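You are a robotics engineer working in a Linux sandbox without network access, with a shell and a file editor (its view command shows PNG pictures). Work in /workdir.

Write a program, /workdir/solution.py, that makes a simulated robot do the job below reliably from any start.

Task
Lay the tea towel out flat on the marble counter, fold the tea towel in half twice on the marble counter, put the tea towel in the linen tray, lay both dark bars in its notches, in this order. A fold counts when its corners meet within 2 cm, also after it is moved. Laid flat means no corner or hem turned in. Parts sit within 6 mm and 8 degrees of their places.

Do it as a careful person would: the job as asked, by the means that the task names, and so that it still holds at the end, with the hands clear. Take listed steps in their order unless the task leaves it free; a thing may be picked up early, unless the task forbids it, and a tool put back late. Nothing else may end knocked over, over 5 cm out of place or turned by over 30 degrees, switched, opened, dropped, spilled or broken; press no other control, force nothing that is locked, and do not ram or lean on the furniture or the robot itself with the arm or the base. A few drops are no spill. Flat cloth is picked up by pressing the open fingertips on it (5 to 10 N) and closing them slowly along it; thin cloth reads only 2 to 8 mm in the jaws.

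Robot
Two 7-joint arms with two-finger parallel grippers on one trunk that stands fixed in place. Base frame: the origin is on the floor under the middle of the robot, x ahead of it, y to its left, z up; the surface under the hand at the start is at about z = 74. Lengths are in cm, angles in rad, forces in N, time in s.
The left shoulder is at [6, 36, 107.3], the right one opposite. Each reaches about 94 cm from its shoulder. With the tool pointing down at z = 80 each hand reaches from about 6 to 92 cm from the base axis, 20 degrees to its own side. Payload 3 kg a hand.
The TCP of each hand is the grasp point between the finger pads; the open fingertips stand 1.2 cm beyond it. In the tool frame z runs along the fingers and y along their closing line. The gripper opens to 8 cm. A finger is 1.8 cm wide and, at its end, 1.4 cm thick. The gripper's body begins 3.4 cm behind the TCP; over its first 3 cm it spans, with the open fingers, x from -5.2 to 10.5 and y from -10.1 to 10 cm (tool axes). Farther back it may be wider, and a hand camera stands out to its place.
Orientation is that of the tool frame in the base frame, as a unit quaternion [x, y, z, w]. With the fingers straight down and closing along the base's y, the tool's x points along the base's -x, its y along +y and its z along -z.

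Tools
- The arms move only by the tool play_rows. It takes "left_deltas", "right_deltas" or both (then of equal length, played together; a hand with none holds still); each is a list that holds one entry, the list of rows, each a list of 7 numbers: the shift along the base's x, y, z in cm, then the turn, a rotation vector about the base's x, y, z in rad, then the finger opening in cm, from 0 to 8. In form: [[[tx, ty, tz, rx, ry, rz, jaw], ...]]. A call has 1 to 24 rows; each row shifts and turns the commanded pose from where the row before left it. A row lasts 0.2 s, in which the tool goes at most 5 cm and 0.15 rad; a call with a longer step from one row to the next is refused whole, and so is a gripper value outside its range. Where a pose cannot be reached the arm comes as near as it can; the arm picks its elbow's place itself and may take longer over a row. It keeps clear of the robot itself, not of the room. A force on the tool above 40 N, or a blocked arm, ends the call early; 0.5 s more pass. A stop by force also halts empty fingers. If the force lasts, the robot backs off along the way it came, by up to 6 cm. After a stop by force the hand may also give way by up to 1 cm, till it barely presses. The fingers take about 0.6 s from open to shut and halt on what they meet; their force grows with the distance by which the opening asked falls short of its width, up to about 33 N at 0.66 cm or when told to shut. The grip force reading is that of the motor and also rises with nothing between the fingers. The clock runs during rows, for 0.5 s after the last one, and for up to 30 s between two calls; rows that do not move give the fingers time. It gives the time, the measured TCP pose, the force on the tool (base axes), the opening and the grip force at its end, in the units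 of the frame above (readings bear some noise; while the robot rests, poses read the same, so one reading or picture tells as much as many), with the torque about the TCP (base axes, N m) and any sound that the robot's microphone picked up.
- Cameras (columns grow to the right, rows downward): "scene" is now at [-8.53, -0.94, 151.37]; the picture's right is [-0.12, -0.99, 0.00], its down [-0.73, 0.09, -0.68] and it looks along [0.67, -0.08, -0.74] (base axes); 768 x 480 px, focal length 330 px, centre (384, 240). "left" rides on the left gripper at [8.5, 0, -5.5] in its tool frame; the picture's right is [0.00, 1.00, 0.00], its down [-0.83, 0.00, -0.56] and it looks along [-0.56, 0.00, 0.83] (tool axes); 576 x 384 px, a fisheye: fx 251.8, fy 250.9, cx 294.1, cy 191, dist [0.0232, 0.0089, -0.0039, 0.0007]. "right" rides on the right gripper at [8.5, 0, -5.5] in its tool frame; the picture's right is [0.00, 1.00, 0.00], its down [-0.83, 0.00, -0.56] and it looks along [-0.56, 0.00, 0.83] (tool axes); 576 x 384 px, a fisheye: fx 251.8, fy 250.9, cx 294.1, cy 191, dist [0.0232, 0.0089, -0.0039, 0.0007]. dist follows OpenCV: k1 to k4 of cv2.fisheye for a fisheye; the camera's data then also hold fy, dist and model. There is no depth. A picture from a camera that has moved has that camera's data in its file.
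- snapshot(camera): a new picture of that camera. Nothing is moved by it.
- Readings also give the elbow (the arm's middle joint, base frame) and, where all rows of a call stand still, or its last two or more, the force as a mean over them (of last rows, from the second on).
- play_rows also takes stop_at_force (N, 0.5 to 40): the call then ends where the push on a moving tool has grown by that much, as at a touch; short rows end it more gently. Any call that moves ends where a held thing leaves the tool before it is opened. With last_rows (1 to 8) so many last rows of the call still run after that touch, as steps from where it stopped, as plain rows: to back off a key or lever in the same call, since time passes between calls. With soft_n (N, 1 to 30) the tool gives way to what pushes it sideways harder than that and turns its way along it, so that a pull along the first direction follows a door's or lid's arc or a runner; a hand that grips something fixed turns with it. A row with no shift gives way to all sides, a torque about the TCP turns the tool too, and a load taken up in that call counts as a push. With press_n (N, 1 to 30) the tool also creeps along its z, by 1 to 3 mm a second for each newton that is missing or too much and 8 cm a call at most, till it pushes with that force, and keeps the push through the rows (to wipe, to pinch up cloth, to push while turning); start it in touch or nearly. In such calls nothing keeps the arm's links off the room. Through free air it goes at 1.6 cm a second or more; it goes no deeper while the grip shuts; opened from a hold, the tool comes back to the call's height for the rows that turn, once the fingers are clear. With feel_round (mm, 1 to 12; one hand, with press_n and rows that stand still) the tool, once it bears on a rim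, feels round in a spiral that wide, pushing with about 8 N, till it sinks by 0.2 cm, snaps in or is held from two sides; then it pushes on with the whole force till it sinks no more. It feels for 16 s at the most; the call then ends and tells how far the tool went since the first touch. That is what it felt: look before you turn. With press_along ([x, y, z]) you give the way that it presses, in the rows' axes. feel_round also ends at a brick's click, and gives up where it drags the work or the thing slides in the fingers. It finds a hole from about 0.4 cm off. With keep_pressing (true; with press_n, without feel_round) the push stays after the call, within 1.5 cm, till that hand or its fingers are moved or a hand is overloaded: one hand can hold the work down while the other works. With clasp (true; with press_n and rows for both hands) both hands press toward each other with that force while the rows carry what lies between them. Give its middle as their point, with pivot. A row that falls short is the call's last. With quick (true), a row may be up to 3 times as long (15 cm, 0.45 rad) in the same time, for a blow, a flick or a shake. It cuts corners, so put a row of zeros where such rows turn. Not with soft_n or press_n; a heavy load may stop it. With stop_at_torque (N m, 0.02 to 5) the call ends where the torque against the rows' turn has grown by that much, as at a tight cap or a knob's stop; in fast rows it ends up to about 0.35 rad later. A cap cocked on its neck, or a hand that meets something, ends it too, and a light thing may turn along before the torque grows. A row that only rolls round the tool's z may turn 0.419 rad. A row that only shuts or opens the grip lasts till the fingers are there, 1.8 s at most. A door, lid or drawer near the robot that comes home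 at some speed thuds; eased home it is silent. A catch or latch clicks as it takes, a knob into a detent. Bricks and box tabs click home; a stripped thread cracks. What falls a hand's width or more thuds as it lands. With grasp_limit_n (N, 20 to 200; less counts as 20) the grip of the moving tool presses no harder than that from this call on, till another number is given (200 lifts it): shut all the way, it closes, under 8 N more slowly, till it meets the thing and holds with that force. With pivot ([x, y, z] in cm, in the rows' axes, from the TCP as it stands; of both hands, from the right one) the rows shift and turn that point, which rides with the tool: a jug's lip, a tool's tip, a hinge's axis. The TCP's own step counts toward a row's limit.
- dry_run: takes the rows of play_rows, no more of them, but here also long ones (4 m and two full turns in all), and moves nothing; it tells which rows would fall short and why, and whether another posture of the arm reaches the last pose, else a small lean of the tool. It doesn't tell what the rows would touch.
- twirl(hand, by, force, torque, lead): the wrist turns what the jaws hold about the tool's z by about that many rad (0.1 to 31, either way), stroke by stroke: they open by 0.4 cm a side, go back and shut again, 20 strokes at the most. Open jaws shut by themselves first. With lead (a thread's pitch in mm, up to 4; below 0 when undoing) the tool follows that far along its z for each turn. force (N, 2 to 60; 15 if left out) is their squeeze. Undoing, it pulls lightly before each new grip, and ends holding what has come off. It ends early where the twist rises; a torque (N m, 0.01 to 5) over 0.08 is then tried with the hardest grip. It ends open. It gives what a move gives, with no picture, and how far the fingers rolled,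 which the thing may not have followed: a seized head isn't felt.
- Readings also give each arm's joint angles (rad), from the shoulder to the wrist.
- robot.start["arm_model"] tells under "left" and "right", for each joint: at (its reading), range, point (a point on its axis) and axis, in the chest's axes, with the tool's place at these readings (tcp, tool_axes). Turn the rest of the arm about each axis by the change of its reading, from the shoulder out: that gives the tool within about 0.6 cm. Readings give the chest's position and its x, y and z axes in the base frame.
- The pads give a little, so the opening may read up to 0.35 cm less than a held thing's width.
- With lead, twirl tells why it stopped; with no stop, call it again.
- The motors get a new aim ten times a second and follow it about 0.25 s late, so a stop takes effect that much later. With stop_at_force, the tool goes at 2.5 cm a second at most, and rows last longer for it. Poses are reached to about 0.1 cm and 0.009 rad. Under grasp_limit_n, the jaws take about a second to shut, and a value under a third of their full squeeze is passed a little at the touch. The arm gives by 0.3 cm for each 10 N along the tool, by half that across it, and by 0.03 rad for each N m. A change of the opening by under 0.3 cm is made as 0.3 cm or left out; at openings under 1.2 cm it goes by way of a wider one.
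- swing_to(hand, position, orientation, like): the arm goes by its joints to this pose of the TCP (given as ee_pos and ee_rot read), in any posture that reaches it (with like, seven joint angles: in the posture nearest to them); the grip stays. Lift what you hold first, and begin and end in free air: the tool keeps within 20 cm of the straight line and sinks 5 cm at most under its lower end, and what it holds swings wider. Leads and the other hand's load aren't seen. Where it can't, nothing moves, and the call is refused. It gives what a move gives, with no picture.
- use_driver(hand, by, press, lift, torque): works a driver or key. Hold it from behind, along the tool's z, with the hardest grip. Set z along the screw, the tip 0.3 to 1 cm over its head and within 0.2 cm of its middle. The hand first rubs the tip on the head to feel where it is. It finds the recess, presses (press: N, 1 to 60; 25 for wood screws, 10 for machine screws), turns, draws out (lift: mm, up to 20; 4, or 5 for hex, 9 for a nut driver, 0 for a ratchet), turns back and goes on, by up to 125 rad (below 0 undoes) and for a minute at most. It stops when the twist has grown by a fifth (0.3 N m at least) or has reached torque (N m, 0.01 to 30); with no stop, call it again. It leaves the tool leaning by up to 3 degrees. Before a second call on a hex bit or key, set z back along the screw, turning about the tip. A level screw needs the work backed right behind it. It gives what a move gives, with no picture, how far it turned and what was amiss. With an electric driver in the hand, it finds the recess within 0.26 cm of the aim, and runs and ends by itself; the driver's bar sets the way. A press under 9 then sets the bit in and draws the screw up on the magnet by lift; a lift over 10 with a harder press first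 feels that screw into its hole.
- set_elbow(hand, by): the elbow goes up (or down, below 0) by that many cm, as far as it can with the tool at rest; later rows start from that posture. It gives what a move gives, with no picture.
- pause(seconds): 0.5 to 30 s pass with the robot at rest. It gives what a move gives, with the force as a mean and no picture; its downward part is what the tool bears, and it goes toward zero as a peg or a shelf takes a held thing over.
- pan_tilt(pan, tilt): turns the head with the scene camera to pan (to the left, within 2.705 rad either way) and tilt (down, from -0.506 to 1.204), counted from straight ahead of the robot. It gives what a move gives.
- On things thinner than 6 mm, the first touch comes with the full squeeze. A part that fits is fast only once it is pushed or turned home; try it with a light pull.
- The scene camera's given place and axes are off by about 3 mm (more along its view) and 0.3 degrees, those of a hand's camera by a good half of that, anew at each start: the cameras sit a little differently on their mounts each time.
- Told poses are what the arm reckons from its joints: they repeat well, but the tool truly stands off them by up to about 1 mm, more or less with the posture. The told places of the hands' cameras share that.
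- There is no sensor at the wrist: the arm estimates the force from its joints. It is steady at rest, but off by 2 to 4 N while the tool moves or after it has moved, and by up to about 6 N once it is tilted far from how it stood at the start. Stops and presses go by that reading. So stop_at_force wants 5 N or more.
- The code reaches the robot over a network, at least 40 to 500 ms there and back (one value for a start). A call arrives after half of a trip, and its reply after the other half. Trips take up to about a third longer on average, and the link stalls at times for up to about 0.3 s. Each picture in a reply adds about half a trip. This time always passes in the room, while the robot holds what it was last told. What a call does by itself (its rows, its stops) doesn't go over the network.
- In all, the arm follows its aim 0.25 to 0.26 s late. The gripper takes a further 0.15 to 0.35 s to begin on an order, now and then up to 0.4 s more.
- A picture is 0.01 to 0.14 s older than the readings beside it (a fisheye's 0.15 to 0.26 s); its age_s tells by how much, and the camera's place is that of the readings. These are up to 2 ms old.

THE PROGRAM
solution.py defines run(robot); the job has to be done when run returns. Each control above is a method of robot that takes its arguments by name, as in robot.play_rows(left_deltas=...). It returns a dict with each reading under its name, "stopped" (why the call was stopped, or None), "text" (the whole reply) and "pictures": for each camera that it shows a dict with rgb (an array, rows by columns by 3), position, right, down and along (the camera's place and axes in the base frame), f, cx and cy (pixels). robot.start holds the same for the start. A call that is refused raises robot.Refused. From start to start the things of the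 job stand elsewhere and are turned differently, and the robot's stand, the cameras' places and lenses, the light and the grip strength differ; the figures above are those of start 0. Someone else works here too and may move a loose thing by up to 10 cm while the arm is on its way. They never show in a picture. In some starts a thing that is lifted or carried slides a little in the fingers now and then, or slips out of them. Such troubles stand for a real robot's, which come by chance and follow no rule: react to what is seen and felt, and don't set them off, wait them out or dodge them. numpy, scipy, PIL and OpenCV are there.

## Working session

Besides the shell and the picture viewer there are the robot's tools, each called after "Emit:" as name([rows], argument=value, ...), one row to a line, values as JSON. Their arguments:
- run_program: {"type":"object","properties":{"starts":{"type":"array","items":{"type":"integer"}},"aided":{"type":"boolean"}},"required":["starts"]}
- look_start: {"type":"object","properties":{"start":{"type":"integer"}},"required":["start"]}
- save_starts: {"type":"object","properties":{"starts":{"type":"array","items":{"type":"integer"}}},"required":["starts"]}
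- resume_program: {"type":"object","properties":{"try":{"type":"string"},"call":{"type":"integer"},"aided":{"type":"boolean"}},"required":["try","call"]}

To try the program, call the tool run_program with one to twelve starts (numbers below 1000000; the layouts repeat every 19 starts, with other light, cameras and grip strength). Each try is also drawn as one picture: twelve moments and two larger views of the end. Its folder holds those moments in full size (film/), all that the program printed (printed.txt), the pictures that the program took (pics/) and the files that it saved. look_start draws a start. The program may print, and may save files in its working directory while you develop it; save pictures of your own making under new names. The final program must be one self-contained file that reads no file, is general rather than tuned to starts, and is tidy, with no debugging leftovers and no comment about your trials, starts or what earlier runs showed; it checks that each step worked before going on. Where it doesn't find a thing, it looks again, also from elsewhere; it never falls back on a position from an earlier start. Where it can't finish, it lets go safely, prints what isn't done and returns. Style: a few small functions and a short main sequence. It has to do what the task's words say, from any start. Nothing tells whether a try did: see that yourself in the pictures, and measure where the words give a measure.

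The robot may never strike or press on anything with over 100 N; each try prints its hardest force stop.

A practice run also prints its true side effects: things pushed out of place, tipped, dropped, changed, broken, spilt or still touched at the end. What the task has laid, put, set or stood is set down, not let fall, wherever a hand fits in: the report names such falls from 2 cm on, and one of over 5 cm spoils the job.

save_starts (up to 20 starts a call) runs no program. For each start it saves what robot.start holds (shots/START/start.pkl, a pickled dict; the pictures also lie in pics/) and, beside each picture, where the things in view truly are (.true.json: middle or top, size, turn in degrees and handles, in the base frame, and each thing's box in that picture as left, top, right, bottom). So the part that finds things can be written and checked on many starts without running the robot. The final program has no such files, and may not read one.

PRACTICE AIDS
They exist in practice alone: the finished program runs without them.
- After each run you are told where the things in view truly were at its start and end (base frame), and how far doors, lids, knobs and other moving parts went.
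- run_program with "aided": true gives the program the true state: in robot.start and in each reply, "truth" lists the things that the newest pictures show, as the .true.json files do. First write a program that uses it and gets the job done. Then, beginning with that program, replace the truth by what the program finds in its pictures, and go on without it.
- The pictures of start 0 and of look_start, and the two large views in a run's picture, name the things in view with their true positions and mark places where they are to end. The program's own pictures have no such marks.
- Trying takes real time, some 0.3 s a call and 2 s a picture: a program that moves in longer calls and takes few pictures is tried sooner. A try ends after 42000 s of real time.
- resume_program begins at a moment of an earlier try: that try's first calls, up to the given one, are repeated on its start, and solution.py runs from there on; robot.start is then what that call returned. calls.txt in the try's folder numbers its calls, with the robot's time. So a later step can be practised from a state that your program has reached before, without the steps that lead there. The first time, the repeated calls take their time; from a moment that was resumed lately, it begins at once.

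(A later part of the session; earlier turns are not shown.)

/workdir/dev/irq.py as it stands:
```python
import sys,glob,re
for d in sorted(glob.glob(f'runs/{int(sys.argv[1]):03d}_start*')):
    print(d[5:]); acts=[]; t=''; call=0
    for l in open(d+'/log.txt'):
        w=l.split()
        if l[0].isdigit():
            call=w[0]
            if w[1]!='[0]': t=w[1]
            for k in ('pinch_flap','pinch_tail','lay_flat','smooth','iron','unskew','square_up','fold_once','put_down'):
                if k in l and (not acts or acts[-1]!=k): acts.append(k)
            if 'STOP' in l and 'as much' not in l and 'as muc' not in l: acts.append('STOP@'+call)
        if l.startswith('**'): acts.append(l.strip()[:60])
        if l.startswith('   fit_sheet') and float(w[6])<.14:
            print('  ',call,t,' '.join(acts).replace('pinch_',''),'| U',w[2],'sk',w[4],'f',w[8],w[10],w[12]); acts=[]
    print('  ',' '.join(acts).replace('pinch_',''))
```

Emit:
run_program(starts=[1027,1046,1065,1033,1052,1071,1035,1054,1039,1041,1028,1030], aided=true)

```text
start 1027: the program ran to its end; ended at 278 s after 137 calls; force stops 1, the hardest at 67 N; side effects: none; picture: runs/097_start1027/film.png
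truly, at the start (base frame, cm): tea towel middle [62.6, 39.8, 76.1], its own corners [[47.0, 38.2, 74.1], [60.8, 33.1, 74.1], [70.7, 47.9, 74.1], [62.8, 39.2, 79.0]], 21% lying open; marble counter top [64.9, 1.0, 74.0], turned 90.0 degrees; linen tray top [63.5, -37.0, 74.8], turned -90.0 degrees; dark bar middle [41.1, -30.4, 74.8], turned -88.0 degrees; dark bar middle [45.8, -35.5, 74.8], turned -91.0 degrees; mailer leaflet middle [78.6, 12.8, 88.7], turned -93.0 degrees; linen tray middle [63.5, -37.0, 76.3], turned -90.0 degrees
truly, at the end (base frame, cm): tea towel middle [53.9, 10.5, 74.1], its own corners [[34.6, 31.7, 74.4], [37.5, -12.3, 74.6], [72.7, -10.7, 74.3], [70.1, 34.2, 74.1]], 98% lying open; marble counter top [64.9, 1.0, 74.0], turned 90.0 degrees; linen tray top [63.5, -37.0, 74.8], turned -90.0 degrees; dark bar middle [41.1, -30.4, 74.8], turned -88.0 degrees; dark bar middle [45.8, -35.5, 74.8], turned -91.0 degrees; linen tray middle [63.5, -37.0, 76.3], turned -90.0 degrees; mailer leaflet middle [78.6, 12.8, 88.7], turned -93.0 degrees
truly, parts that move: blue mailer left inner wall turns from 90 (shut) to 0 (open) degrees: -0 at the start, -0 to -0 on the way, -0 at the end; blue mailer left front ear turns from 90 (shut) to 0 (open) degrees: -0 at the start, -0 to -0 on the way, -0 at the end; blue mailer left outer wall turns from 90 (shut) to 0 (open) degrees: -0 at the start, -0 to -0 on the way, -0 at the end; blue mailer front wall turns from 90 (shut) to 0 (open) degrees: 0 at the start, 0 to 0 on the way, 0 at the end

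start 1046: the program ran to its end; ended at 278 s after 143 calls; force stops 3, the hardest at 72 N; side effects: none; picture: runs/097_start1046/film.png
truly, at the start (base frame, cm): tea towel middle [62.6, 39.8, 76.1], its own corners [[47.0, 38.2, 74.1], [60.8, 33.1, 74.1], [70.7, 48.0, 74.1], [62.8, 39.2, 79.0]], 21% lying open; marble counter top [64.9, 1.0, 74.0], turned 90.0 degrees; linen tray top [63.5, -37.0, 74.8], turned -90.0 degrees; dark bar middle [41.1, -30.3, 74.8], turned -88.0 degrees; dark bar middle [45.9, -35.5, 74.8], turned -91.0 degrees; mailer leaflet middle [78.6, 12.9, 88.7], turned -93.0 degrees; linen tray middle [63.5, -37.0, 76.3], turned -90.0 degrees
truly, at the end (base frame, cm): tea towel middle [45.6, 1.1, 73.2], its own corners [[33.4, 23.8, 67.7], [35.8, -19.7, 67.3], [60.5, -22.9, 74.1], [63.1, 21.9, 74.1]], 78% lying open; marble counter top [64.9, 1.0, 74.0], turned 90.0 degrees; linen tray top [63.5, -37.0, 74.8], turned -90.0 degrees; dark bar middle [41.1, -30.3, 74.8], turned -88.0 degrees; dark bar middle [45.9, -35.5, 74.8], turned -91.0 degrees; linen tray middle [63.5, -37.0, 76.3], turned -90.0 degrees; mailer leaflet middle [78.6, 12.9, 88.7], turned -93.0 degrees
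truly, parts that move: blue mailer left inner wall turns from 90 (shut) to 0 (open) degrees: -0 at the start, -0 to -0 on the way, -0 at the end; blue mailer left outer wall turns from 90 (shut) to 0 (open) degrees: -0 at the start, -0 to -0 on the way, -0 at the end; blue mailer left front ear turns from 90 (shut) to 0 (open) degrees: -0 at the start, -0 to -0 on the way, -0 at the end; blue mailer front wall turns from 90 (shut) to 0 (open) degrees: 0 at the start, 0 to 0 on the way, 0 at the end

start 1065: the program ran to its end; ended at 291 s after 137 calls; force stops 1, the hardest at 86 N; side effects: none; picture: runs/097_start1065/film.png
truly, at the start (base frame, cm): tea towel middle [62.6, 39.8, 76.1], its own corners [[47.0, 38.2, 74.1], [60.8, 33.1, 74.1], [70.7, 48.0, 74.1], [62.8, 39.2, 79.0]], 21% lying open; marble counter top [64.9, 1.0, 74.0], turned 90.0 degrees; linen tray top [63.5, -37.0, 74.8], turned -90.0 degrees; dark bar middle [41.1, -30.3, 74.8], turned -88.0 degrees; dark bar middle [45.9, -35.5, 74.8], turned -91.0 degrees; linen tray middle [63.5, -37.0, 76.3], turned -90.0 degrees; mailer leaflet middle [78.6, 12.9, 88.7], turned -93.0 degrees; hopper lid middle [70.5, -58.3, 74.7], turned -90.0 degrees; copper hopper middle [60.5, -62.8, 76.3], turned -90.0 degrees; wing nut middle [45.0, 57.5, 75.2], turned -120.0 degrees; pusher block middle [64.0, 57.5, 75.8], turned -90.0 degrees; thick washer middle [56.5, 58.5, 74.4], turned -90.0 degrees
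truly, at the end (base frame, cm): tea towel middle [52.5, 12.2, 74.1], its own corners [[33.9, 34.0, 73.5], [35.9, -11.0, 74.2], [71.0, -9.5, 74.1], [69.1, 35.7, 74.1]], 99% lying open; marble counter top [64.9, 1.0, 74.0], turned 90.0 degrees; linen tray top [63.5, -37.0, 74.8], turned -90.0 degrees; dark bar middle [41.1, -30.3, 74.8], turned -88.0 degrees; dark bar middle [45.9, -35.5, 74.8], turned -91.0 degrees; linen tray middle [63.5, -37.0, 76.3], turned -90.0 degrees; mailer leaflet middle [78.6, 12.9, 88.7], turned -93.0 degrees
truly, parts that move: blue mailer left inner wall turns from 90 (shut) to 0 (open) degrees: -0 at the start, -0 to -0 on the way, -0 at the end; blue mailer left outer wall turns from 90 (shut) to 0 (open) degrees: -0 at the start, -0 to -0 on the way, -0 at the end; blue mailer left front ear turns from 90 (shut) to 0 (open) degrees: -0 at the start, -0 to -0 on the way, -0 at the end; blue mailer front wall turns from 90 (shut) to 0 (open) degrees: 0 at the start, 0 to 0 on the way, 0 at the end

start 1033: the program ran to its end; ended at 297 s after 151 calls; force stops 3, the hardest at 69 N; side effects: none; picture: runs/097_start1033/film.png
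truly, at the start (base frame, cm): tea towel middle [57.1, 19.9, 76.0], its own corners [[41.4, 24.2, 74.1], [53.5, 14.0, 74.1], [69.8, 21.6, 74.1], [62.9, 31.0, 74.1]], 24% lying open; marble counter top [60.0, -14.0, 74.0], turned 90.0 degrees; linen tray top [58.5, -52.0, 74.8], turned -90.0 degrees; dark bar middle [34.4, -50.7, 74.8], turned -100.0 degrees; dark bar middle [40.2, -51.5, 74.8], turned -90.0 degrees; linen tray middle [58.5, -52.0, 76.3], turned -90.0 degrees; mailer leaflet middle [78.5, -10.1, 88.7], turned -98.0 degrees; grounds drawer middle [41.4, -77.8, 76.3], turned -90.0 degrees; copper hopper middle [55.5, -77.8, 76.3], turned -90.0 degrees; hopper lid middle [65.5, -73.3, 74.7], turned -90.0 degrees
truly, at the end (base frame, cm): tea towel middle [42.0, 0.4, 73.5], its own corners [[28.5, 20.4, 66.1], [28.9, -23.3, 70.7], [61.3, -20.5, 74.1], [54.6, 22.0, 74.1]], 85% lying open; marble counter top [60.0, -14.0, 74.0], turned 90.0 degrees; linen tray top [58.5, -52.0, 74.8], turned -90.0 degrees; dark bar middle [34.4, -50.7, 74.8], turned -100.0 degrees; dark bar middle [40.2, -51.5, 74.8], turned -90.0 degrees; linen tray middle [58.5, -52.0, 76.3], turned -90.0 degrees
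truly, parts that move: blue mailer left front ear turns from 90 (shut) to 0 (open) degrees: -0 at the start, -0 to -0 on the way, -0 at the end; blue mailer front wall turns from 90 (shut) to 0 (open) degrees: 0 at the start, 0 to 0 on the way, 0 at the end

start 1052: the program ran to its end; ended at 338 s after 177 calls; force stops 4, the hardest at 89 N; side effects: none; picture: runs/097_start1052/film.png
truly, at the start (base frame, cm): tea towel middle [57.1, 19.9, 76.0], its own corners [[41.4, 24.2, 74.1], [53.5, 14.0, 74.1], [69.8, 21.6, 74.1], [62.9, 31.0, 74.1]], 24% lying open; marble counter top [60.0, -14.0, 74.0], turned 90.0 degrees; linen tray top [58.5, -52.0, 74.8], turned -90.0 degrees; dark bar middle [34.4, -50.7, 74.8], turned -100.0 degrees; dark bar middle [40.2, -51.5, 74.8], turned -90.0 degrees; linen tray middle [58.5, -52.0, 76.3], turned -90.0 degrees; mailer leaflet middle [78.5, -10.1, 88.7], turned -98.0 degrees; grounds drawer middle [41.4, -77.8, 76.3], turned -90.0 degrees; copper hopper middle [55.5, -77.8, 76.3], turned -90.0 degrees; hopper lid middle [65.5, -73.3, 74.7], turned -90.0 degrees
truly, at the end (base frame, cm): tea towel middle [41.7, -4.9, 73.4], its own corners [[29.6, 16.1, 67.1], [29.8, -27.3, 68.8], [59.2, -27.4, 74.1], [57.4, 17.7, 74.2]], 83% lying open; marble counter top [60.0, -14.0, 74.0], turned 90.0 degrees; linen tray top [58.5, -52.0, 74.8], turned -90.0 degrees; dark bar middle [34.4, -50.7, 74.8], turned -100.0 degrees; dark bar middle [40.2, -51.5, 74.8], turned -90.0 degrees; wing nut middle [40.0, 42.5, 75.2], turned -120.0 degrees; thick washer middle [51.5, 43.5, 74.4], turned -90.0 degrees; wing nut middle [44.5, 49.5, 75.2], turned -70.0 degrees; pusher block middle [59.0, 42.5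, 75.8], turned -90.0 degrees; thick washer middle [52.5, 50.0, 74.4], turned -90.0 degrees; linen tray middle [58.5, -52.0, 76.3], turned -90.0 degrees; follower disc middle [63.0, 50.0, 75.8], turned -90.0 degrees; press bar middle [38.5, 65.0, 74.9], turned -88.0 degrees
truly, parts that move: blue mailer left front ear turns from 90 (shut) to 0 (open) degrees: -0 at the start, -0 to -0 on the way, -0 at the end; blue mailer front wall turns from 90 (shut) to 0 (open) degrees: 0 at the start, 0 to 0 on the way, 0 at the end

start 1071: the program ran to its end; ended at 271 s after 145 calls; force stops 1, the hardest at 55 N; side effects: none; picture: runs/097_start1071/film.png
truly, at the start (base frame, cm): tea towel middle [57.1, 19.9, 76.0], its own corners [[41.4, 24.2, 74.1], [53.5, 14.0, 74.1], [69.8, 21.6, 74.1], [62.9, 31.0, 74.1]], 24% lying open; marble counter top [60.0, -14.0, 74.0], turned 90.0 degrees; linen tray top [58.5, -52.0, 74.8], turned -90.0 degrees; dark bar middle [34.4, -50.7, 74.8], turned -100.0 degrees; dark bar middle [40.2, -51.5, 74.8], turned -90.0 degrees; linen tray middle [58.5, -52.0, 76.3], turned -90.0 degrees; grounds drawer middle [41.4, -77.8, 76.3], turned -90.0 degrees
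truly, at the end (base frame, cm): tea towel middle [51.8, 2.9, 74.1], its own corners [[32.9, 24.2, 74.1], [35.5, -20.6, 74.2], [70.8, -18.8, 74.5], [68.0, 26.4, 74.1]], 99% lying open; marble counter top [60.0, -14.0, 74.0], turned 90.0 degrees; linen tray top [58.5, -52.0, 74.8], turned -90.0 degrees; dark bar middle [34.4, -50.7, 74.8], turned -100.0 degrees; dark bar middle [40.2, -51.5, 74.8], turned -90.0 degrees; linen tray middle [58.5, -52.0, 76.3], turned -90.0 degrees
truly, parts that move: blue mailer left front ear turns from 90 (shut) to 0 (open) degrees: -0 at the start, -0 to -0 on the way, -0 at the end; blue mailer front wall turns from 90 (shut) to 0 (open) degrees: 0 at the start, 0 to 0 on the way, 0 at the end

start 1035: the program ran to its end; ended at 344 s after 158 calls; force stops 2, the hardest at 64 N; side effects: none; picture: runs/097_start1035/film.png
truly, at the start (base frame, cm): tea towel middle [51.8, 35.2, 76.2], its own corners [[35.4, 32.4, 74.1], [49.0, 28.6, 74.1], [62.5, 42.7, 74.1], [57.3, 38.6, 77.5]], 21% lying open; marble counter top [64.9, 1.0, 74.0], turned 90.0 degrees; linen tray top [63.5, -37.0, 74.8], turned -90.0 degrees; dark bar middle [39.1, -29.6, 74.8], turned -92.0 degrees; dark bar middle [45.3, -44.2, 74.8], turned -96.0 degrees; linen tray middle [63.5, -37.0, 76.3], turned -90.0 degrees; mailer leaflet middle [77.1, 3.1, 88.7], turned -77.0 degrees; hopper lid middle [70.5, -58.3, 74.7], turned -90.0 degrees; copper hopper middle [60.5, -62.8, 76.3], turned -90.0 degrees; grounds drawer middle [46.4, -62.8, 76.3], turned -90.0 degrees
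truly, at the end (base frame, cm): tea towel middle [50.6, 19.3, 74.1], its own corners [[34.4, 40.9, 71.4], [34.4, -3.8, 73.6], [69.5, -1.8, 74.1], [66.6, 42.7, 74.2]], 95% lying open; marble counter top [64.9, 1.0, 74.0], turned 90.0 degrees; linen tray top [63.5, -37.0, 74.8], turned -90.0 degrees; dark bar middle [39.1, -29.6, 74.8], turned -92.0 degrees; dark bar middle [45.3, -44.2, 74.8], turned -96.0 degrees; linen tray middle [63.5, -37.0, 76.3], turned -90.0 degrees; mailer leaflet middle [77.1, 3.1, 88.7], turned -77.0 degrees
truly, parts that move: blue mailer front wall turns from 90 (shut) to 0 (open) degrees: 0 at the start, 0 to 0 on the way, 0 at the end; blue mailer right front ear turns from 90 (shut) to 0 (open) degrees: -0 at the start, -0 to -0 on the way, -0 at the end; blue mailer right outer wall turns from 90 (shut) to 0 (open) degrees: -0 at the start, -0 to -0 on the way, -0 at the end; blue mailer right inner wall turns from 90 (shut) to 0 (open) degrees: -0 at the start, -0 to -0 on the way, -0 at the end

start 1054: the program ran to its end; ended at 327 s after 146 calls; force stops 1, the hardest at 65 N; side effects: none; picture: runs/097_start1054/film.png
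truly, at the start (base frame, cm): tea towel middle [51.8, 35.2, 76.2], its own corners [[35.4, 32.4, 74.1], [49.0, 28.6, 74.1], [62.5, 42.7, 74.1], [57.4, 38.5, 77.5]], 21% lying open; marble counter top [64.9, 1.0, 74.0], turned 90.0 degrees; linen tray top [63.5, -37.0, 74.8], turned -90.0 degrees; dark bar middle [39.1, -29.6, 74.8], turned -92.0 degrees; dark bar middle [45.3, -44.2, 74.8], turned -96.0 degrees; mailer leaflet middle [77.1, 3.1, 88.7], turned -77.0 degrees; linen tray middle [63.5, -37.0, 76.3], turned -90.0 degrees; pusher block middle [64.0, 57.5, 75.8], turned -90.0 degrees; thick washer middle [56.5, 58.5, 74.4], turned -90.0 degrees; hopper lid middle [70.5, -58.3, 74.7], turned -90.0 degrees; copper hopper middle [60.5, -62.8, 76.3], turned -90.0 degrees
truly, at the end (base frame, cm): tea towel middle [49.7, 11.8, 73.9], its own corners [[34.4, 31.1, 68.3], [36.0, -12.9, 74.1], [70.8, -7.1, 74.1], [62.8, 36.9, 74.1]], 94% lying open; marble counter top [64.9, 1.0, 74.0], turned 90.0 degrees; linen tray top [63.5, -37.0, 74.8], turned -90.0 degrees; dark bar middle [39.1, -29.6, 74.8], turned -92.0 degrees; dark bar middle [45.3, -44.2, 74.8], turned -96.0 degrees; wing nut middle [45.0, 57.5, 75.2], turned -120.0 degrees; thick washer middle [56.5, 58.5, 74.4], turned -90.0 degrees; wing nut middle [49.5, 64.5, 75.2], turned -70.0 degrees; linen tray middle [63.5, -37.0, 76.3], turned -90.0 degrees; pusher block middle [64.0, 57.5, 75.8], turned -90.0 degrees; thick washer middle [57.5, 65.0, 74.4], turned -90.0 degrees; follower disc middle [68.0, 65.0, 75.8], turned -90.0 degrees
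truly, parts that move: blue mailer front wall turns from 90 (shut) to 0 (open) degrees: 0 at the start, 0 to 0 on the way, 0 at the end; blue mailer right front ear turns from 90 (shut) to 0 (open) degrees: -0 at the start, -0 to -0 on the way, -0 at the end; blue mailer right outer wall turns from 90 (shut) to 0 (open) degrees: -0 at the start, -0 to -0 on the way, -0 at the end; blue mailer right inner wall turns from 90 (shut) to 0 (open) degrees: -0 at the start, -0 to -0 on the way, -0 at the end

start 1039: the program ran to its end; ended at 281 s after 137 calls; force stops 0; side effects: none; picture: runs/097_start1039/film.png
truly, at the start (base frame, cm): tea towel middle [67.9, 36.0, 76.0], its own corners [[52.7, 33.6, 74.1], [67.1, 29.3, 74.1], [78.0, 43.3, 74.1], [72.1, 41.9, 76.0]], 21% lying open; marble counter top [79.9, 1.0, 74.0], turned 90.0 degrees; linen tray top [78.5, -37.0, 74.8], turned -90.0 degrees; dark bar middle [55.4, -30.2, 74.8], turned -90.0 degrees; dark bar middle [60.0, -37.9, 74.8], turned -91.0 degrees; linen tray middle [78.5, -37.0, 76.3], turned -90.0 degrees; mailer leaflet middle [98.8, 4.7, 88.7], turned -95.0 degrees; wing nut middle [60.0, 57.5, 75.2], turned -120.0 degrees
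truly, at the end (base frame, cm): tea towel middle [67.8, 17.7, 74.1], its own corners [[50.1, 40.0, 74.8], [50.3, -5.1, 74.1], [85.5, -5.0, 74.2], [85.2, 40.3, 74.2]], 99% lying open; marble counter top [79.9, 1.0, 74.0], turned 90.0 degrees; linen tray top [78.5, -37.0, 74.8], turned -90.0 degrees; dark bar middle [55.4, -30.2, 74.8], turned -90.0 degrees; dark bar middle [60.0, -37.9, 74.8], turned -91.0 degrees; linen tray middle [78.5, -37.0, 76.3], turned -90.0 degrees; mailer leaflet middle [98.8, 4.7, 88.7], turned -95.0 degrees
truly, parts that move: blue mailer left front ear turns from 90 (shut) to 0 (open) degrees: -0 at the start, -0 to -0 on the way, -0 at the end; blue mailer front wall turns from 90 (shut) to 0 (open) degrees: 0 at the start, 0 to 0 on the way, 0 at the end

start 1041: the program ran to its end; ended at 276 s after 138 calls; force stops 0; side effects: none; picture: runs/097_start1041/film.png
truly, at the start (base frame, cm): tea towel middle [73.4, 42.6, 76.2], its own corners [[57.6, 40.1, 74.1], [70.2, 35.9, 74.1], [83.6, 50.1, 74.1], [77.6, 47.2, 78.1]], 21% lying open; marble counter top [79.9, 6.0, 74.0], turned 90.0 degrees; linen tray top [78.5, -32.0, 74.8], turned -90.0 degrees; dark bar middle [55.4, -19.7, 74.8], turned -96.0 degrees; dark bar middle [61.2, -32.0, 74.8], turned -91.0 degrees; linen tray middle [78.5, -32.0, 76.3], turned -90.0 degrees; grounds drawer middle [61.4, -57.8, 76.3], turned -90.0 degrees; copper hopper middle [75.5, -57.8, 76.3], turned -90.0 degrees
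truly, at the end (base frame, cm): tea towel middle [68.0, 20.7, 74.1], its own corners [[50.1, 43.2, 74.6], [50.6, -1.9, 74.2], [85.6, -1.8, 74.1], [85.4, 43.3, 74.1]], 98% lying open; marble counter top [79.9, 6.0, 74.0], turned 90.0 degrees; linen tray top [78.5, -32.0, 74.8], turned -90.0 degrees; dark bar middle [55.4, -19.7, 74.8], turned -96.0 degrees; dark bar middle [61.2, -32.0, 74.8], turned -91.0 degrees; linen tray middle [78.5, -32.0, 76.3], turned -90.0 degrees
truly, parts that move: blue mailer left inner wall turns from 90 (shut) to 0 (open) degrees: -0 at the start, -0 to -0 on the way, -0 at the end; blue mailer left outer wall turns from 90 (shut) to 0 (open) degrees: -0 at the start, -0 to -0 on the way, -0 at the end; blue mailer left front ear turns from 90 (shut) to 0 (open) degrees: -0 at the start, -0 to -0 on the way, -0 at the end; blue mailer front wall turns from 90 (shut) to 0 (open) degrees: 0 at the start, 0 to 0 on the way, 0 at the end; blue mailer right front ear turns from 90 (shut) to 0 (open) degrees: -0 at the start, -0 to -0 on the way, -0 at the end

start 1028: the program ran to its end; ended at 366 s after 175 calls; force stops 0; side effects: none; picture: runs/097_start1028/film.png
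truly, at the start (base frame, cm): tea towel middle [63.0, 27.7, 75.9], its own corners [[47.1, 24.6, 74.1], [60.1, 20.2, 74.1], [71.7, 35.6, 74.1], [67.3, 35.7, 74.7]], 21% lying open; marble counter top [70.0, -4.0, 74.0], turned 90.0 degrees; linen tray top [68.5, -42.0, 74.8], turned -90.0 degrees; dark bar middle [45.6, -32.1, 74.8], turned -95.0 degrees; dark bar middle [50.4, -37.3, 74.8], turned -91.0 degrees; linen tray middle [68.5, -42.0, 76.3], turned -90.0 degrees; mailer leaflet middle [86.4, -1.4, 88.7], turned -93.0 degrees; copper hopper middle [65.5, -67.8, 76.3], turned -90.0 degrees; hopper lid middle [75.5, -63.3, 74.7], turned -90.0 degrees; grounds drawer middle [51.4, -67.8, 76.3], turned -90.0 degrees; pusher block middle [69.0, 52.5, 75.8], turned -90.0 degrees
truly, at the end (base frame, cm): tea towel middle [59.9, 12.6, 74.1], its own corners [[40.7, 34.0, 74.5], [43.5, -10.5, 74.8], [79.0, -9.1, 74.1], [76.1, 36.2, 74.1]], 99% lying open; marble counter top [70.0, -4.0, 74.0], turned 90.0 degrees; linen tray top [68.5, -42.0, 74.8], turned -90.0 degrees; dark bar middle [74.5, -42.1, 78.0], turned -90.0 degrees; dark bar middle [62.5, -42.0, 78.0], turned -90.0 degrees; linen tray middle [68.5, -42.0, 76.3], turned -90.0 degrees; mailer leaflet middle [86.4, -1.4, 88.7], turned -93.0 degrees
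truly, parts that move: blue mailer right inner wall turns from 90 (shut) to 0 (open) degrees: -0 at the start, -0 to -0 on the way, -0 at the end; blue mailer right front ear turns from 90 (shut) to 0 (open) degrees: -0 at the start, -0 to -0 on the way, -0 at the end; blue mailer right outer wall turns from 90 (shut) to 0 (open) degrees: -0 at the start, -0 to -0 on the way, -0 at the end; blue mailer front wall turns from 90 (shut) to 0 (open) degrees: 0 at the start, 0 to 0 on the way, 0 at the end; blue mailer left front ear turns from 90 (shut) to 0 (open) degrees: -0 at the start, -0 to -0 on the way, -0 at the end

start 1030: the program ran to its end; ended at 200 s after 109 calls; force stops 0; side effects: none; picture: runs/097_start1030/film.png
truly, at the start (base frame, cm): tea towel middle [65.4, 37.1, 75.9], its own corners [[49.2, 35.3, 74.1], [64.2, 30.4, 74.1], [74.0, 45.8, 74.1], [70.2, 41.0, 75.1]], 23% lying open; marble counter top [70.0, -4.0, 74.0], turned 90.0 degrees; linen tray top [68.5, -42.0, 74.8], turned -90.0 degrees; dark bar middle [46.2, -42.7, 74.8], turned -90.0 degrees; dark bar middle [51.3, -41.4, 74.8], turned -88.0 degrees; linen tray middle [68.5, -42.0, 76.3], turned -90.0 degrees; mailer leaflet middle [87.5, -2.2, 88.7], turned -99.0 degrees
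truly, at the end (base frame, cm): tea towel middle [65.4, 37.1, 75.9], its own corners [[49.2, 35.3, 74.1], [64.2, 30.4, 74.1], [74.0, 45.8, 74.1], [70.2, 41.0, 75.1]], 23% lying open; marble counter top [70.0, -4.0, 74.0], turned 90.0 degrees; linen tray top [68.3, -42.0, 74.8], turned -90.0 degrees; dark bar middle [74.3, -41.9, 78.0], turned -90.0 degrees; dark bar middle [62.2, -42.1, 78.0], turned -90.0 degrees; linen tray middle [68.3, -42.0, 76.3], turned -90.0 degrees; mailer leaflet middle [87.5, -2.2, 88.7], turned -99.0 degrees
truly, parts that move: blue mailer right front ear turns from 90 (shut) to 0 (open) degrees: -0 at the start, -0 to -0 on the way, -0 at the end; blue mailer front wall turns from 90 (shut) to 0 (open) degrees: 0 at the start, 0 to 0 on the way, 0 at the end; blue mailer left front ear turns from 90 (shut) to 0 (open) degrees: -0 at the start, -0 to -0 on the way, -0 at the end
```

```bash
cd /workdir && for d in runs/097_*; do mkdir -p keep/$(basename $d); cp -r $d/pics keep/$(basename $d)/; done; python dev/irq.py 97 | cut -c1-260; for s in 1027 1065 1052 1035; do echo == $s; grep -n "STOP" runs/097_start$s/log.txt | grep -v "as much" | cut -c1-330; done
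```

```text
097_start1027
   54 [118] tail lay_flat | U 1.95 sk -1.07 f 0.51 [-0.3,0.1,0.5,0.5] [45.8,35.7,44.6,35.3]
   137 [278] iron STOP@75 iron | U 1.65 sk 0.08 f 0.43 [0.1,-0.0,0.2,-0.2] [45.2,36.1,45.2,35.7]
   
097_start1028
   92 [200] STOP@38 STOP@44 tail lay_flat | U 1.12 sk -1.19 f 0.29 [-0.3,-0.2,-0.1,0.3] [45.7,35.3,44.9,35.3]
   175 [366] iron | U 0.94 sk -0.29 f 0.24 [-0.2,-0.4,-0.0,-0.2] [45.7,35.7,45.3,35.8]
   
097_start1030
   STOP@47 STOP@63 STOP@68 ** Laying a bar again: something is in the fingers' way STOP@75 STOP@81 STOP@97 STOP@103
097_start1033
   60 [130] tail lay_flat | U 0.56 sk -0.78 f 0.15 [0.1,0.2,-0.4,-0.7] [44.8,35.2,45.5,35.9]
   iron STOP@81 iron STOP@140 iron STOP@141 iron ** Not done: the towel is out of shape put_down
097_start1035
   75 [176] STOP@26 ** Not done: the left hand has lost what it held put_down tail lay_flat | U 0.91 sk -2.23 f 0.14 [-0.9,0.1,-0.2,0.8] [45.9,35.7,44.6,34.9]
   158 [343] iron STOP@96 iron | U 0.49 sk -0.42 f 0.13 [-1.2,-0.5,0.2,-0.4] [46.7,35.9,45.0,36.4]
   
097_start1039
   54 [123] tail lay_flat | U 0.74 sk -0.83 f 0.19 [-0.0,-0.2,-0.2,0.4] [45.6,35.4,45.0,34.8]
   137 [281] iron | U 0.65 sk 0.09 f 0.17 [-0.4,-0.6,-0.0,-0.2] [46.4,35.3,45.3,35.7]
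   
097_start1041
   55 [115] tail lay_flat | U 1.41 sk -1.62 f 0.37 [0.2,0.5,-0.1,0.5] [44.2,34.6,44.9,33.8]
   138 [276] iron | U 0.57 sk -0.15 f 0.15 [-0.3,-0.4,0.5,0.1] [45.5,34.5,44.7,35.0]
   
097_start1046
   54 [119] tail lay_flat | U 0.87 sk -0.92 f 0.23 [0.1,-0.0,-0.2,0.3] [45.8,34.8,44.9,35.0]
   iron STOP@75 iron STOP@115 iron STOP@133 iron ** Not done: the towel is out of shape put_down
097_start1052
   60 [126] tail lay_flat | U 0.76 sk -1.37 f 0.16 [-0.0,-0.2,-0.4,0.3] [45.8,35.2,45.4,34.2]
   89 [175] iron STOP@81 iron STOP@82 iron ** Not done: the right hand has lost what it held put_down | U 0.79 sk -1.06 f 0.20 [-0.0,-0.1,-0.1,0.2] [45.2,34.7,45.2,35.1]
   iron STOP@110 iron STOP@169 iron ** Not done: the towel is out of shape put_down
097_start1054
   60 [147] tail lay_flat | U 1.17 sk -2.32 f 0.12 [-0.8,-0.1,-0.2,1.0] [45.6,35.9,45.0,34.4]
   iron STOP@81 iron ** Not done: the towel is out of shape put_down
097_start1065
   54 [123] tail lay_flat | U 0.60 sk -0.77 f 0.16 [-0.1,-0.3,0.0,0.3] [46.2,35.3,44.9,34.6]
   137 [290] iron STOP@75 iron | U 0.70 sk 0.36 f 0.18 [-0.2,-0.2,0.5,-0.3] [46.0,34.9,44.8,35.6]
   
097_start1071
   60 [117] tail lay_flat | U 0.81 sk -1.16 f 0.21 [-0.1,-0.2,-0.1,0.4] [45.8,35.1,45.0,34.2]
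   145 [271] iron STOP@81 iron | U 0.81 sk -0.62 f 0.21 [-0.0,-0.3,-0.6,0.1] [45.6,35.5,45.3,34.9]
   
== 1027
117:75 [158] iron>stroke_hem>pin L[40.2,28.9,75.4] F[0,-1,1] o0.0 Jl[0.2,0.3,-0.0,2.8,0.0,-0.0,0.2] STOP stopped in row 5 (left hand): the force on the tool passed its limit a
== 1065
121:75 [164] iron>stroke_hem>pin L[39.2,29.7,75.4] F[-2,0,-1] o0.0 Jl[0.2,0.3,-0.0,2.8,-0.1,-0.0,0.3] STOP stopped in row 5 (left hand): the force on the tool passed its limit a
== 1052
136:81 [165] iron>stroke_hem>pin L[39.1,19.8,75.4] F[2,1,3] o0.0 Jl[0.5,0.3,-0.0,2.8,0.0,0.0,0.4] STOP stopped in row 5 (left hand): the force on the tool passed its limit a
138:82 [166] iron>stroke_hem>slide>stroke>grip>shift R[38.6,-8.3,88.0] F[-1,0,1] o4.98 Jr[-0.0,0.0,0.7,2.6,-0.0,0.5,0.7] STOP stopped in row 1 (left hand): the force on the tool passed its limit a
180:110 [213] iron>stroke_hem>pin L[38.7,20.1,75.4] F[1,-1,-1] o0.0 Jl[0.5,0.3,-0.0,2.8,0.2,0.0,0.3] STOP stopped in row 4 (left hand): the force on the tool passed its limit a
261:169 [327] iron>slide>stroke>press L[50.5,21.6,75.4] F[2,0,0] o8.02 R[51.1,-6.3,75.4] F[2,-1,2] o7.98 Jl[0.4,0.5,-0.1,2.4,0.2,0.3,0.1] Jr[0.4,0.6,0.2,2.2,-0.3,0.4,0.8] STOP stopped in row 7 (left hand): the force on the tool passed its limit a
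== 1035
36:26 [50] spread_by_corner><genexpr>>draw_in>slide>stroke>press L[41.8,31.0,75.5] F[0,-6,4] o0.07 Jl[0.1,0.4,-0.0,2.6,0.1,0.6,0.0] STOP stopped in row 9 (left hand): the force on the tool passed its limit a
151:96 [218] iron>stroke_hem>pin L[35.7,30.3,75.6] F[0,1,-1] o0.0 Jl[0.1,0.3,0.0,2.9,-0.1,0.2,0.2] STOP stopped in row 4 (left hand): the force on the tool passed its limit a
```

```bash
cd /workdir && grep -n "iron" runs/097_start1065/log.txt | sed 's/ J[lr]\[[^]]*\]//g' | cut -c1-220 | head -80
```

```text
94:55 [126] iron>stroke_hem>move L[39.1,33.7,87.9] F[0,-3,2] o1.46 R[38.6,5.4,88.0] F[0,-1,0] o4.97
95:56 [127] iron>stroke_hem>pin>touch_down>move R[38.6,5.3,80.5] F[-1,-1,0] o4.97
96:57 [130] iron>stroke_hem>pin>touch_down>feel R[38.6,5.4,76.2] F[0,0,0] o4.97
97:58 [132] iron>stroke_hem>pin R[38.6,5.5,75.3] F[0,-1,13] o4.97
99:59 [134] iron>stroke_hem>slide>stroke>grip>shift L[39.0,33.7,88.0] F[-1,-2,1] o0.0
101:60 [135] iron>stroke_hem>slide>stroke>move L[39.7,33.7,88.0] F[-1,-1,1] o0.0
102:61 [136] iron>stroke_hem>slide>stroke>touch_down>move L[39.5,33.6,80.5] F[-2,-1,1] o0.0
103:62 [139] iron>stroke_hem>slide>stroke>touch_down>feel L[39.7,33.6,76.1] F[-2,-2,1] o0.0
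104:63 [143] iron>stroke_hem>slide>stroke>press L[39.4,39.9,75.6] F[-1,-4,4] o0.0
106:64 [144] iron>stroke_hem>slide>stroke>rise>move L[39.4,39.9,87.9] F[2,0,-1] o0.0
108:65 [145] iron>stroke_hem>slide>stroke>grip>shift L[39.3,39.9,87.9] F[2,0,0] o0.0
109:66 [147] iron>stroke_hem>slide>stroke>move L[37.2,33.9,88.1] F[-1,-2,1] o0.0
110:67 [148] iron>stroke_hem>slide>stroke>touch_down>move L[37.1,34.0,80.5] F[-1,-1,0] o0.0
111:68 [150] iron>stroke_hem>slide>stroke>touch_down>feel L[37.1,34.0,76.2] F[-1,-1,1] o0.0
112:69 [154] iron>stroke_hem>slide>stroke>press L[37.2,40.2,75.6] F[-3,-2,1] o0.0
114:70 [156] iron>stroke_hem>slide>stroke>rise>move L[37.9,40.2,87.8] F[-1,-2,-1] o0.0
116:71 [157] iron>stroke_hem>rise>move R[38.6,5.3,87.3] F[-1,-1,0] o4.97
118:72 [159] iron>stroke_hem>move L[39.0,29.8,88.1] F[0,0,0] o0.0 R[38.4,1.4,88.0] F[1,-1,0] o4.97
119:73 [160] iron>stroke_hem>pin>touch_down>move L[39.1,29.7,80.5] F[-1,-1,1] o0.0
120:74 [162] iron>stroke_hem>pin>touch_down>feel L[39.2,29.8,76.2] F[-1,-2,0] o0.0
121:75 [164] iron>stroke_hem>pin L[39.2,29.7,75.4] F[-2,0,-1] o0.0 STOP stopped in row 5 (left hand): the force on the tool passed its limit a
122:76 [166] iron>stroke_hem>slide>stroke>grip>shift R[38.4,1.3,88.0] F[1,-1,2] o0.0
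123:77 [167] iron>stroke_hem>slide>stroke>move R[38.8,1.3,88.0] F[0,-2,0] o0.0
124:78 [168] iron>stroke_hem>slide>stroke>touch_down>move R[38.9,1.2,80.4] F[0,-1,0] o0.0
125:79 [171] iron>stroke_hem>slide>stroke>touch_down>feel R[38.9,1.2,76.2] F[0,1,1] o0.0
126:80 [175] iron>stroke_hem>slide>stroke>press R[38.6,-5.3,75.4] F[-1,2,3] o0.0
128:81 [176] iron>stroke_hem>slide>stroke>rise>move R[38.5,-5.4,87.8] F[0,-1,-2] o0.0
130:82 [177] iron>stroke_hem>slide>stroke>grip>shift R[38.5,-5.4,87.8] F[0,-1,-1] o0.0
132:83 [178] iron>stroke_hem>slide>stroke>move R[36.4,1.4,88.1] F[1,-2,0] o0.0
134:84 [179] iron>stroke_hem>slide>stroke>touch_down>move R[36.5,1.4,80.5] F[0,0,0] o0.0
136:85 [182] iron>stroke_hem>slide>stroke>touch_down>feel R[36.3,1.4,76.2] F[0,-3,0] o0.0
137:86 [186] iron>stroke_hem>slide>stroke>press R[36.1,-5.5,75.5] F[0,0,6] o0.0
139:87 [188] iron>stroke_hem>slide>stroke>rise>move R[37.9,-5.6,87.8] F[1,0,-2] o0.0
141:88 [189] iron>stroke_hem>rise>move L[39.3,29.7,87.9] F[0,0,-1] o0.0
143:89 [191] iron>slide>stroke>grip>shift L[39.3,29.7,87.9] F[-1,0,0] o7.99 R[37.9,-5.6,87.8] F[0,0,-1] o7.98
144:90 [193] iron>slide>stroke>move L[45.7,31.2,88.0] F[-2,-1,0] o7.99 R[45.3,2.9,88.0] F[0,0,-1] o7.98
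145:91 [195] iron>slide>stroke>touch_down>move L[45.7,31.1,80.5] F[-1,-1,-1] o7.99 R[45.4,3.0,80.6] F[0,-1,0] o7.98
146:92 [197] iron>slide>stroke>touch_down>feel L[45.7,31.1,76.2] F[0,-2,0] o7.99 R[45.2,3.0,76.3] F[0,0,-1] o7.98
147:93 [202] iron>slide>stroke>press L[37.8,31.1,75.5] F[-1,0,6] o7.99 R[37.7,3.0,75.3] F[3,-1,11] o7.98
149:94 [203] iron>slide>stroke>rise>move L[37.9,31.1,87.8] F[-2,-2,-1] o7.99 R[37.8,3.0,87.4] F[1,-1,-2] o7.98
151:95 [205] iron>stroke_hem>move L[60.4,32.2,87.9] F[0,1,1] o7.99 R[60.1,4.0,88.1] F[0,0,-1] o7.98
153:96 [207] iron>stroke_hem>pin>touch_down>move R[60.0,4.0,80.4] F[-1,-1,-1] o7.98
154:97 [211] iron>stroke_hem>pin>touch_down>feel R[60.2,4.1,76.3] F[1,0,-2] o7.98
155:98 [213] iron>stroke_hem>pin R[60.3,4.2,75.3] F[-2,-3,15] o7.99
157:99 [215] iron>stroke_hem>slide>stroke>grip>shift L[60.3,32.1,88.0] F[0,-1,1] o0.0
159:100 [216] iron>stroke_hem>slide>stroke>move L[59.9,32.2,88.1] F[0,-1,0] o0.0
160:101 [217] iron>stroke_hem>slide>stroke>touch_down>move L[60.0,32.2,80.5] F[-1,-1,0] o0.0
162:102 [220] iron>stroke_hem>slide>stroke>touch_down>feel L[59.8,32.3,76.0] F[0,0,0] o0.0
163:103 [223] iron>stroke_hem>slide>stroke>press L[59.8,38.7,75.2] F[-1,-1,1] o0.0
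165:104 [226] iron>stroke_hem>slide>stroke>rise>move L[59.9,38.6,87.9] F[0,-1,0] o0.0
166:105 [226] iron>stroke_hem>slide>stroke>grip>shift L[59.9,38.6,87.9] F[0,-1,0] o0.0
167:106 [228] iron>stroke_hem>slide>stroke>move L[62.4,32.2,88.0] F[0,0,0] o0.0
168:107 [229] iron>stroke_hem>slide>stroke>touch_down>move L[62.5,32.1,80.6] F[0,0,1] o0.0
169:108 [231] iron>stroke_hem>slide>stroke>touch_down>feel L[62.5,32.3,76.2] F[0,0,1] o0.0
170:109 [235] iron>stroke_hem>slide>stroke>press L[62.5,38.3,75.2] F[-2,-4,6] o0.0
171:110 [237] iron>stroke_hem>slide>stroke>rise>move L[62.4,38.4,87.9] F[0,0,-1] o0.0
172:111 [238] iron>stroke_hem>rise>move R[60.1,4.0,87.0] F[-2,-1,0] o7.98
174:112 [240] iron>stroke_hem>move L[60.5,28.2,88.0] F[1,0,1] o0.0 R[60.1,-0.0,88.0] F[1,-3,0] o7.98
176:113 [242] iron>stroke_hem>pin>touch_down>move L[60.4,28.4,80.5] F[1,1,1] o0.0
177:114 [244] iron>stroke_hem>pin>touch_down>feel L[60.5,28.2,76.2] F[1,-1,0] o0.0
178:115 [247] iron>stroke_hem>pin L[60.6,28.2,75.4] F[-2,1,15] o0.0
180:116 [248] iron>stroke_hem>slide>stroke>grip>shift R[60.0,-0.0,88.0] F[1,0,0] o0.0
181:117 [249] iron>stroke_hem>slide>stroke>move R[59.6,0.0,87.9] F[2,-1,1] o0.0
182:118 [251] iron>stroke_hem>slide>stroke>touch_down>move R[59.5,-0.0,80.5] F[-2,-1,-1] o0.0
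183:119 [253] iron>stroke_hem>slide>stroke>touch_down>feel R[59.6,0.0,76.2] F[-1,-1,0] o0.0
184:120 [257] iron>stroke_hem>slide>stroke>press R[59.4,-6.6,75.3] F[-1,4,4] o0.0
186:121 [260] iron>stroke_hem>slide>stroke>rise>move R[59.4,-6.8,87.6] F[0,0,0] o0.0
188:122 [260] iron>stroke_hem>slide>stroke>grip>shift R[59.4,-6.8,87.6] F[0,0,0] o0.0
189:123 [262] iron>stroke_hem>slide>stroke>move R[62.1,-0.1,88.0] F[0,0,-1] o0.0
191:124 [263] iron>stroke_hem>slide>stroke>touch_down>move R[62.0,-0.2,80.5] F[1,-2,0] o0.0
192:125 [265] iron>stroke_hem>slide>stroke>touch_down>feel R[62.1,-0.2,76.2] F[0,0,1] o0.0
193:126 [269] iron>stroke_hem>slide>stroke>press R[61.8,-6.4,75.3] F[1,3,3] o0.0
195:127 [270] iron>stroke_hem>slide>stroke>rise>move R[61.8,-6.5,87.7] F[-1,-1,0] o0.0
197:128 [272] iron>stroke_hem>rise>move L[60.5,28.2,87.2] F[0,0,0] o0.0
199:129 [274] iron>slide>stroke>grip>shift L[60.5,28.2,87.3] F[0,0,0] o7.99 R[61.7,-6.5,87.8] F[-1,-1,-1] o7.99
200:130 [276] iron>slide>stroke>move L[55.0,30.3,88.1] F[1,0,0] o7.99 R[54.5,2.2,88.0] F[-1,0,0] o7.99
201:131 [278] iron>slide>stroke>touch_down>move L[54.9,30.5,80.4] F[-1,1,0] o7.99 R[54.4,2.3,80.5] F[0,1,1] o7.99
202:132 [280] iron>slide>stroke>touch_down>feel L[54.8,30.5,76.2] F[0,-3,0] o7.99 R[54.5,2.2,76.2] F[0,0,0] o7.99
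203:133 [284] iron>slide>stroke>press L[62.7,30.4,75.4] F[-2,-2,13] o7.99 R[62.1,2.3,75.3] F[-2,0,10] o7.99
205:134 [286] iron>slide>stroke>rise>move L[62.6,30.4,87.4] F[0,-2,-2] o7.99 R[62.0,2.1,87.5] F[0,0,-2] o7.99
```

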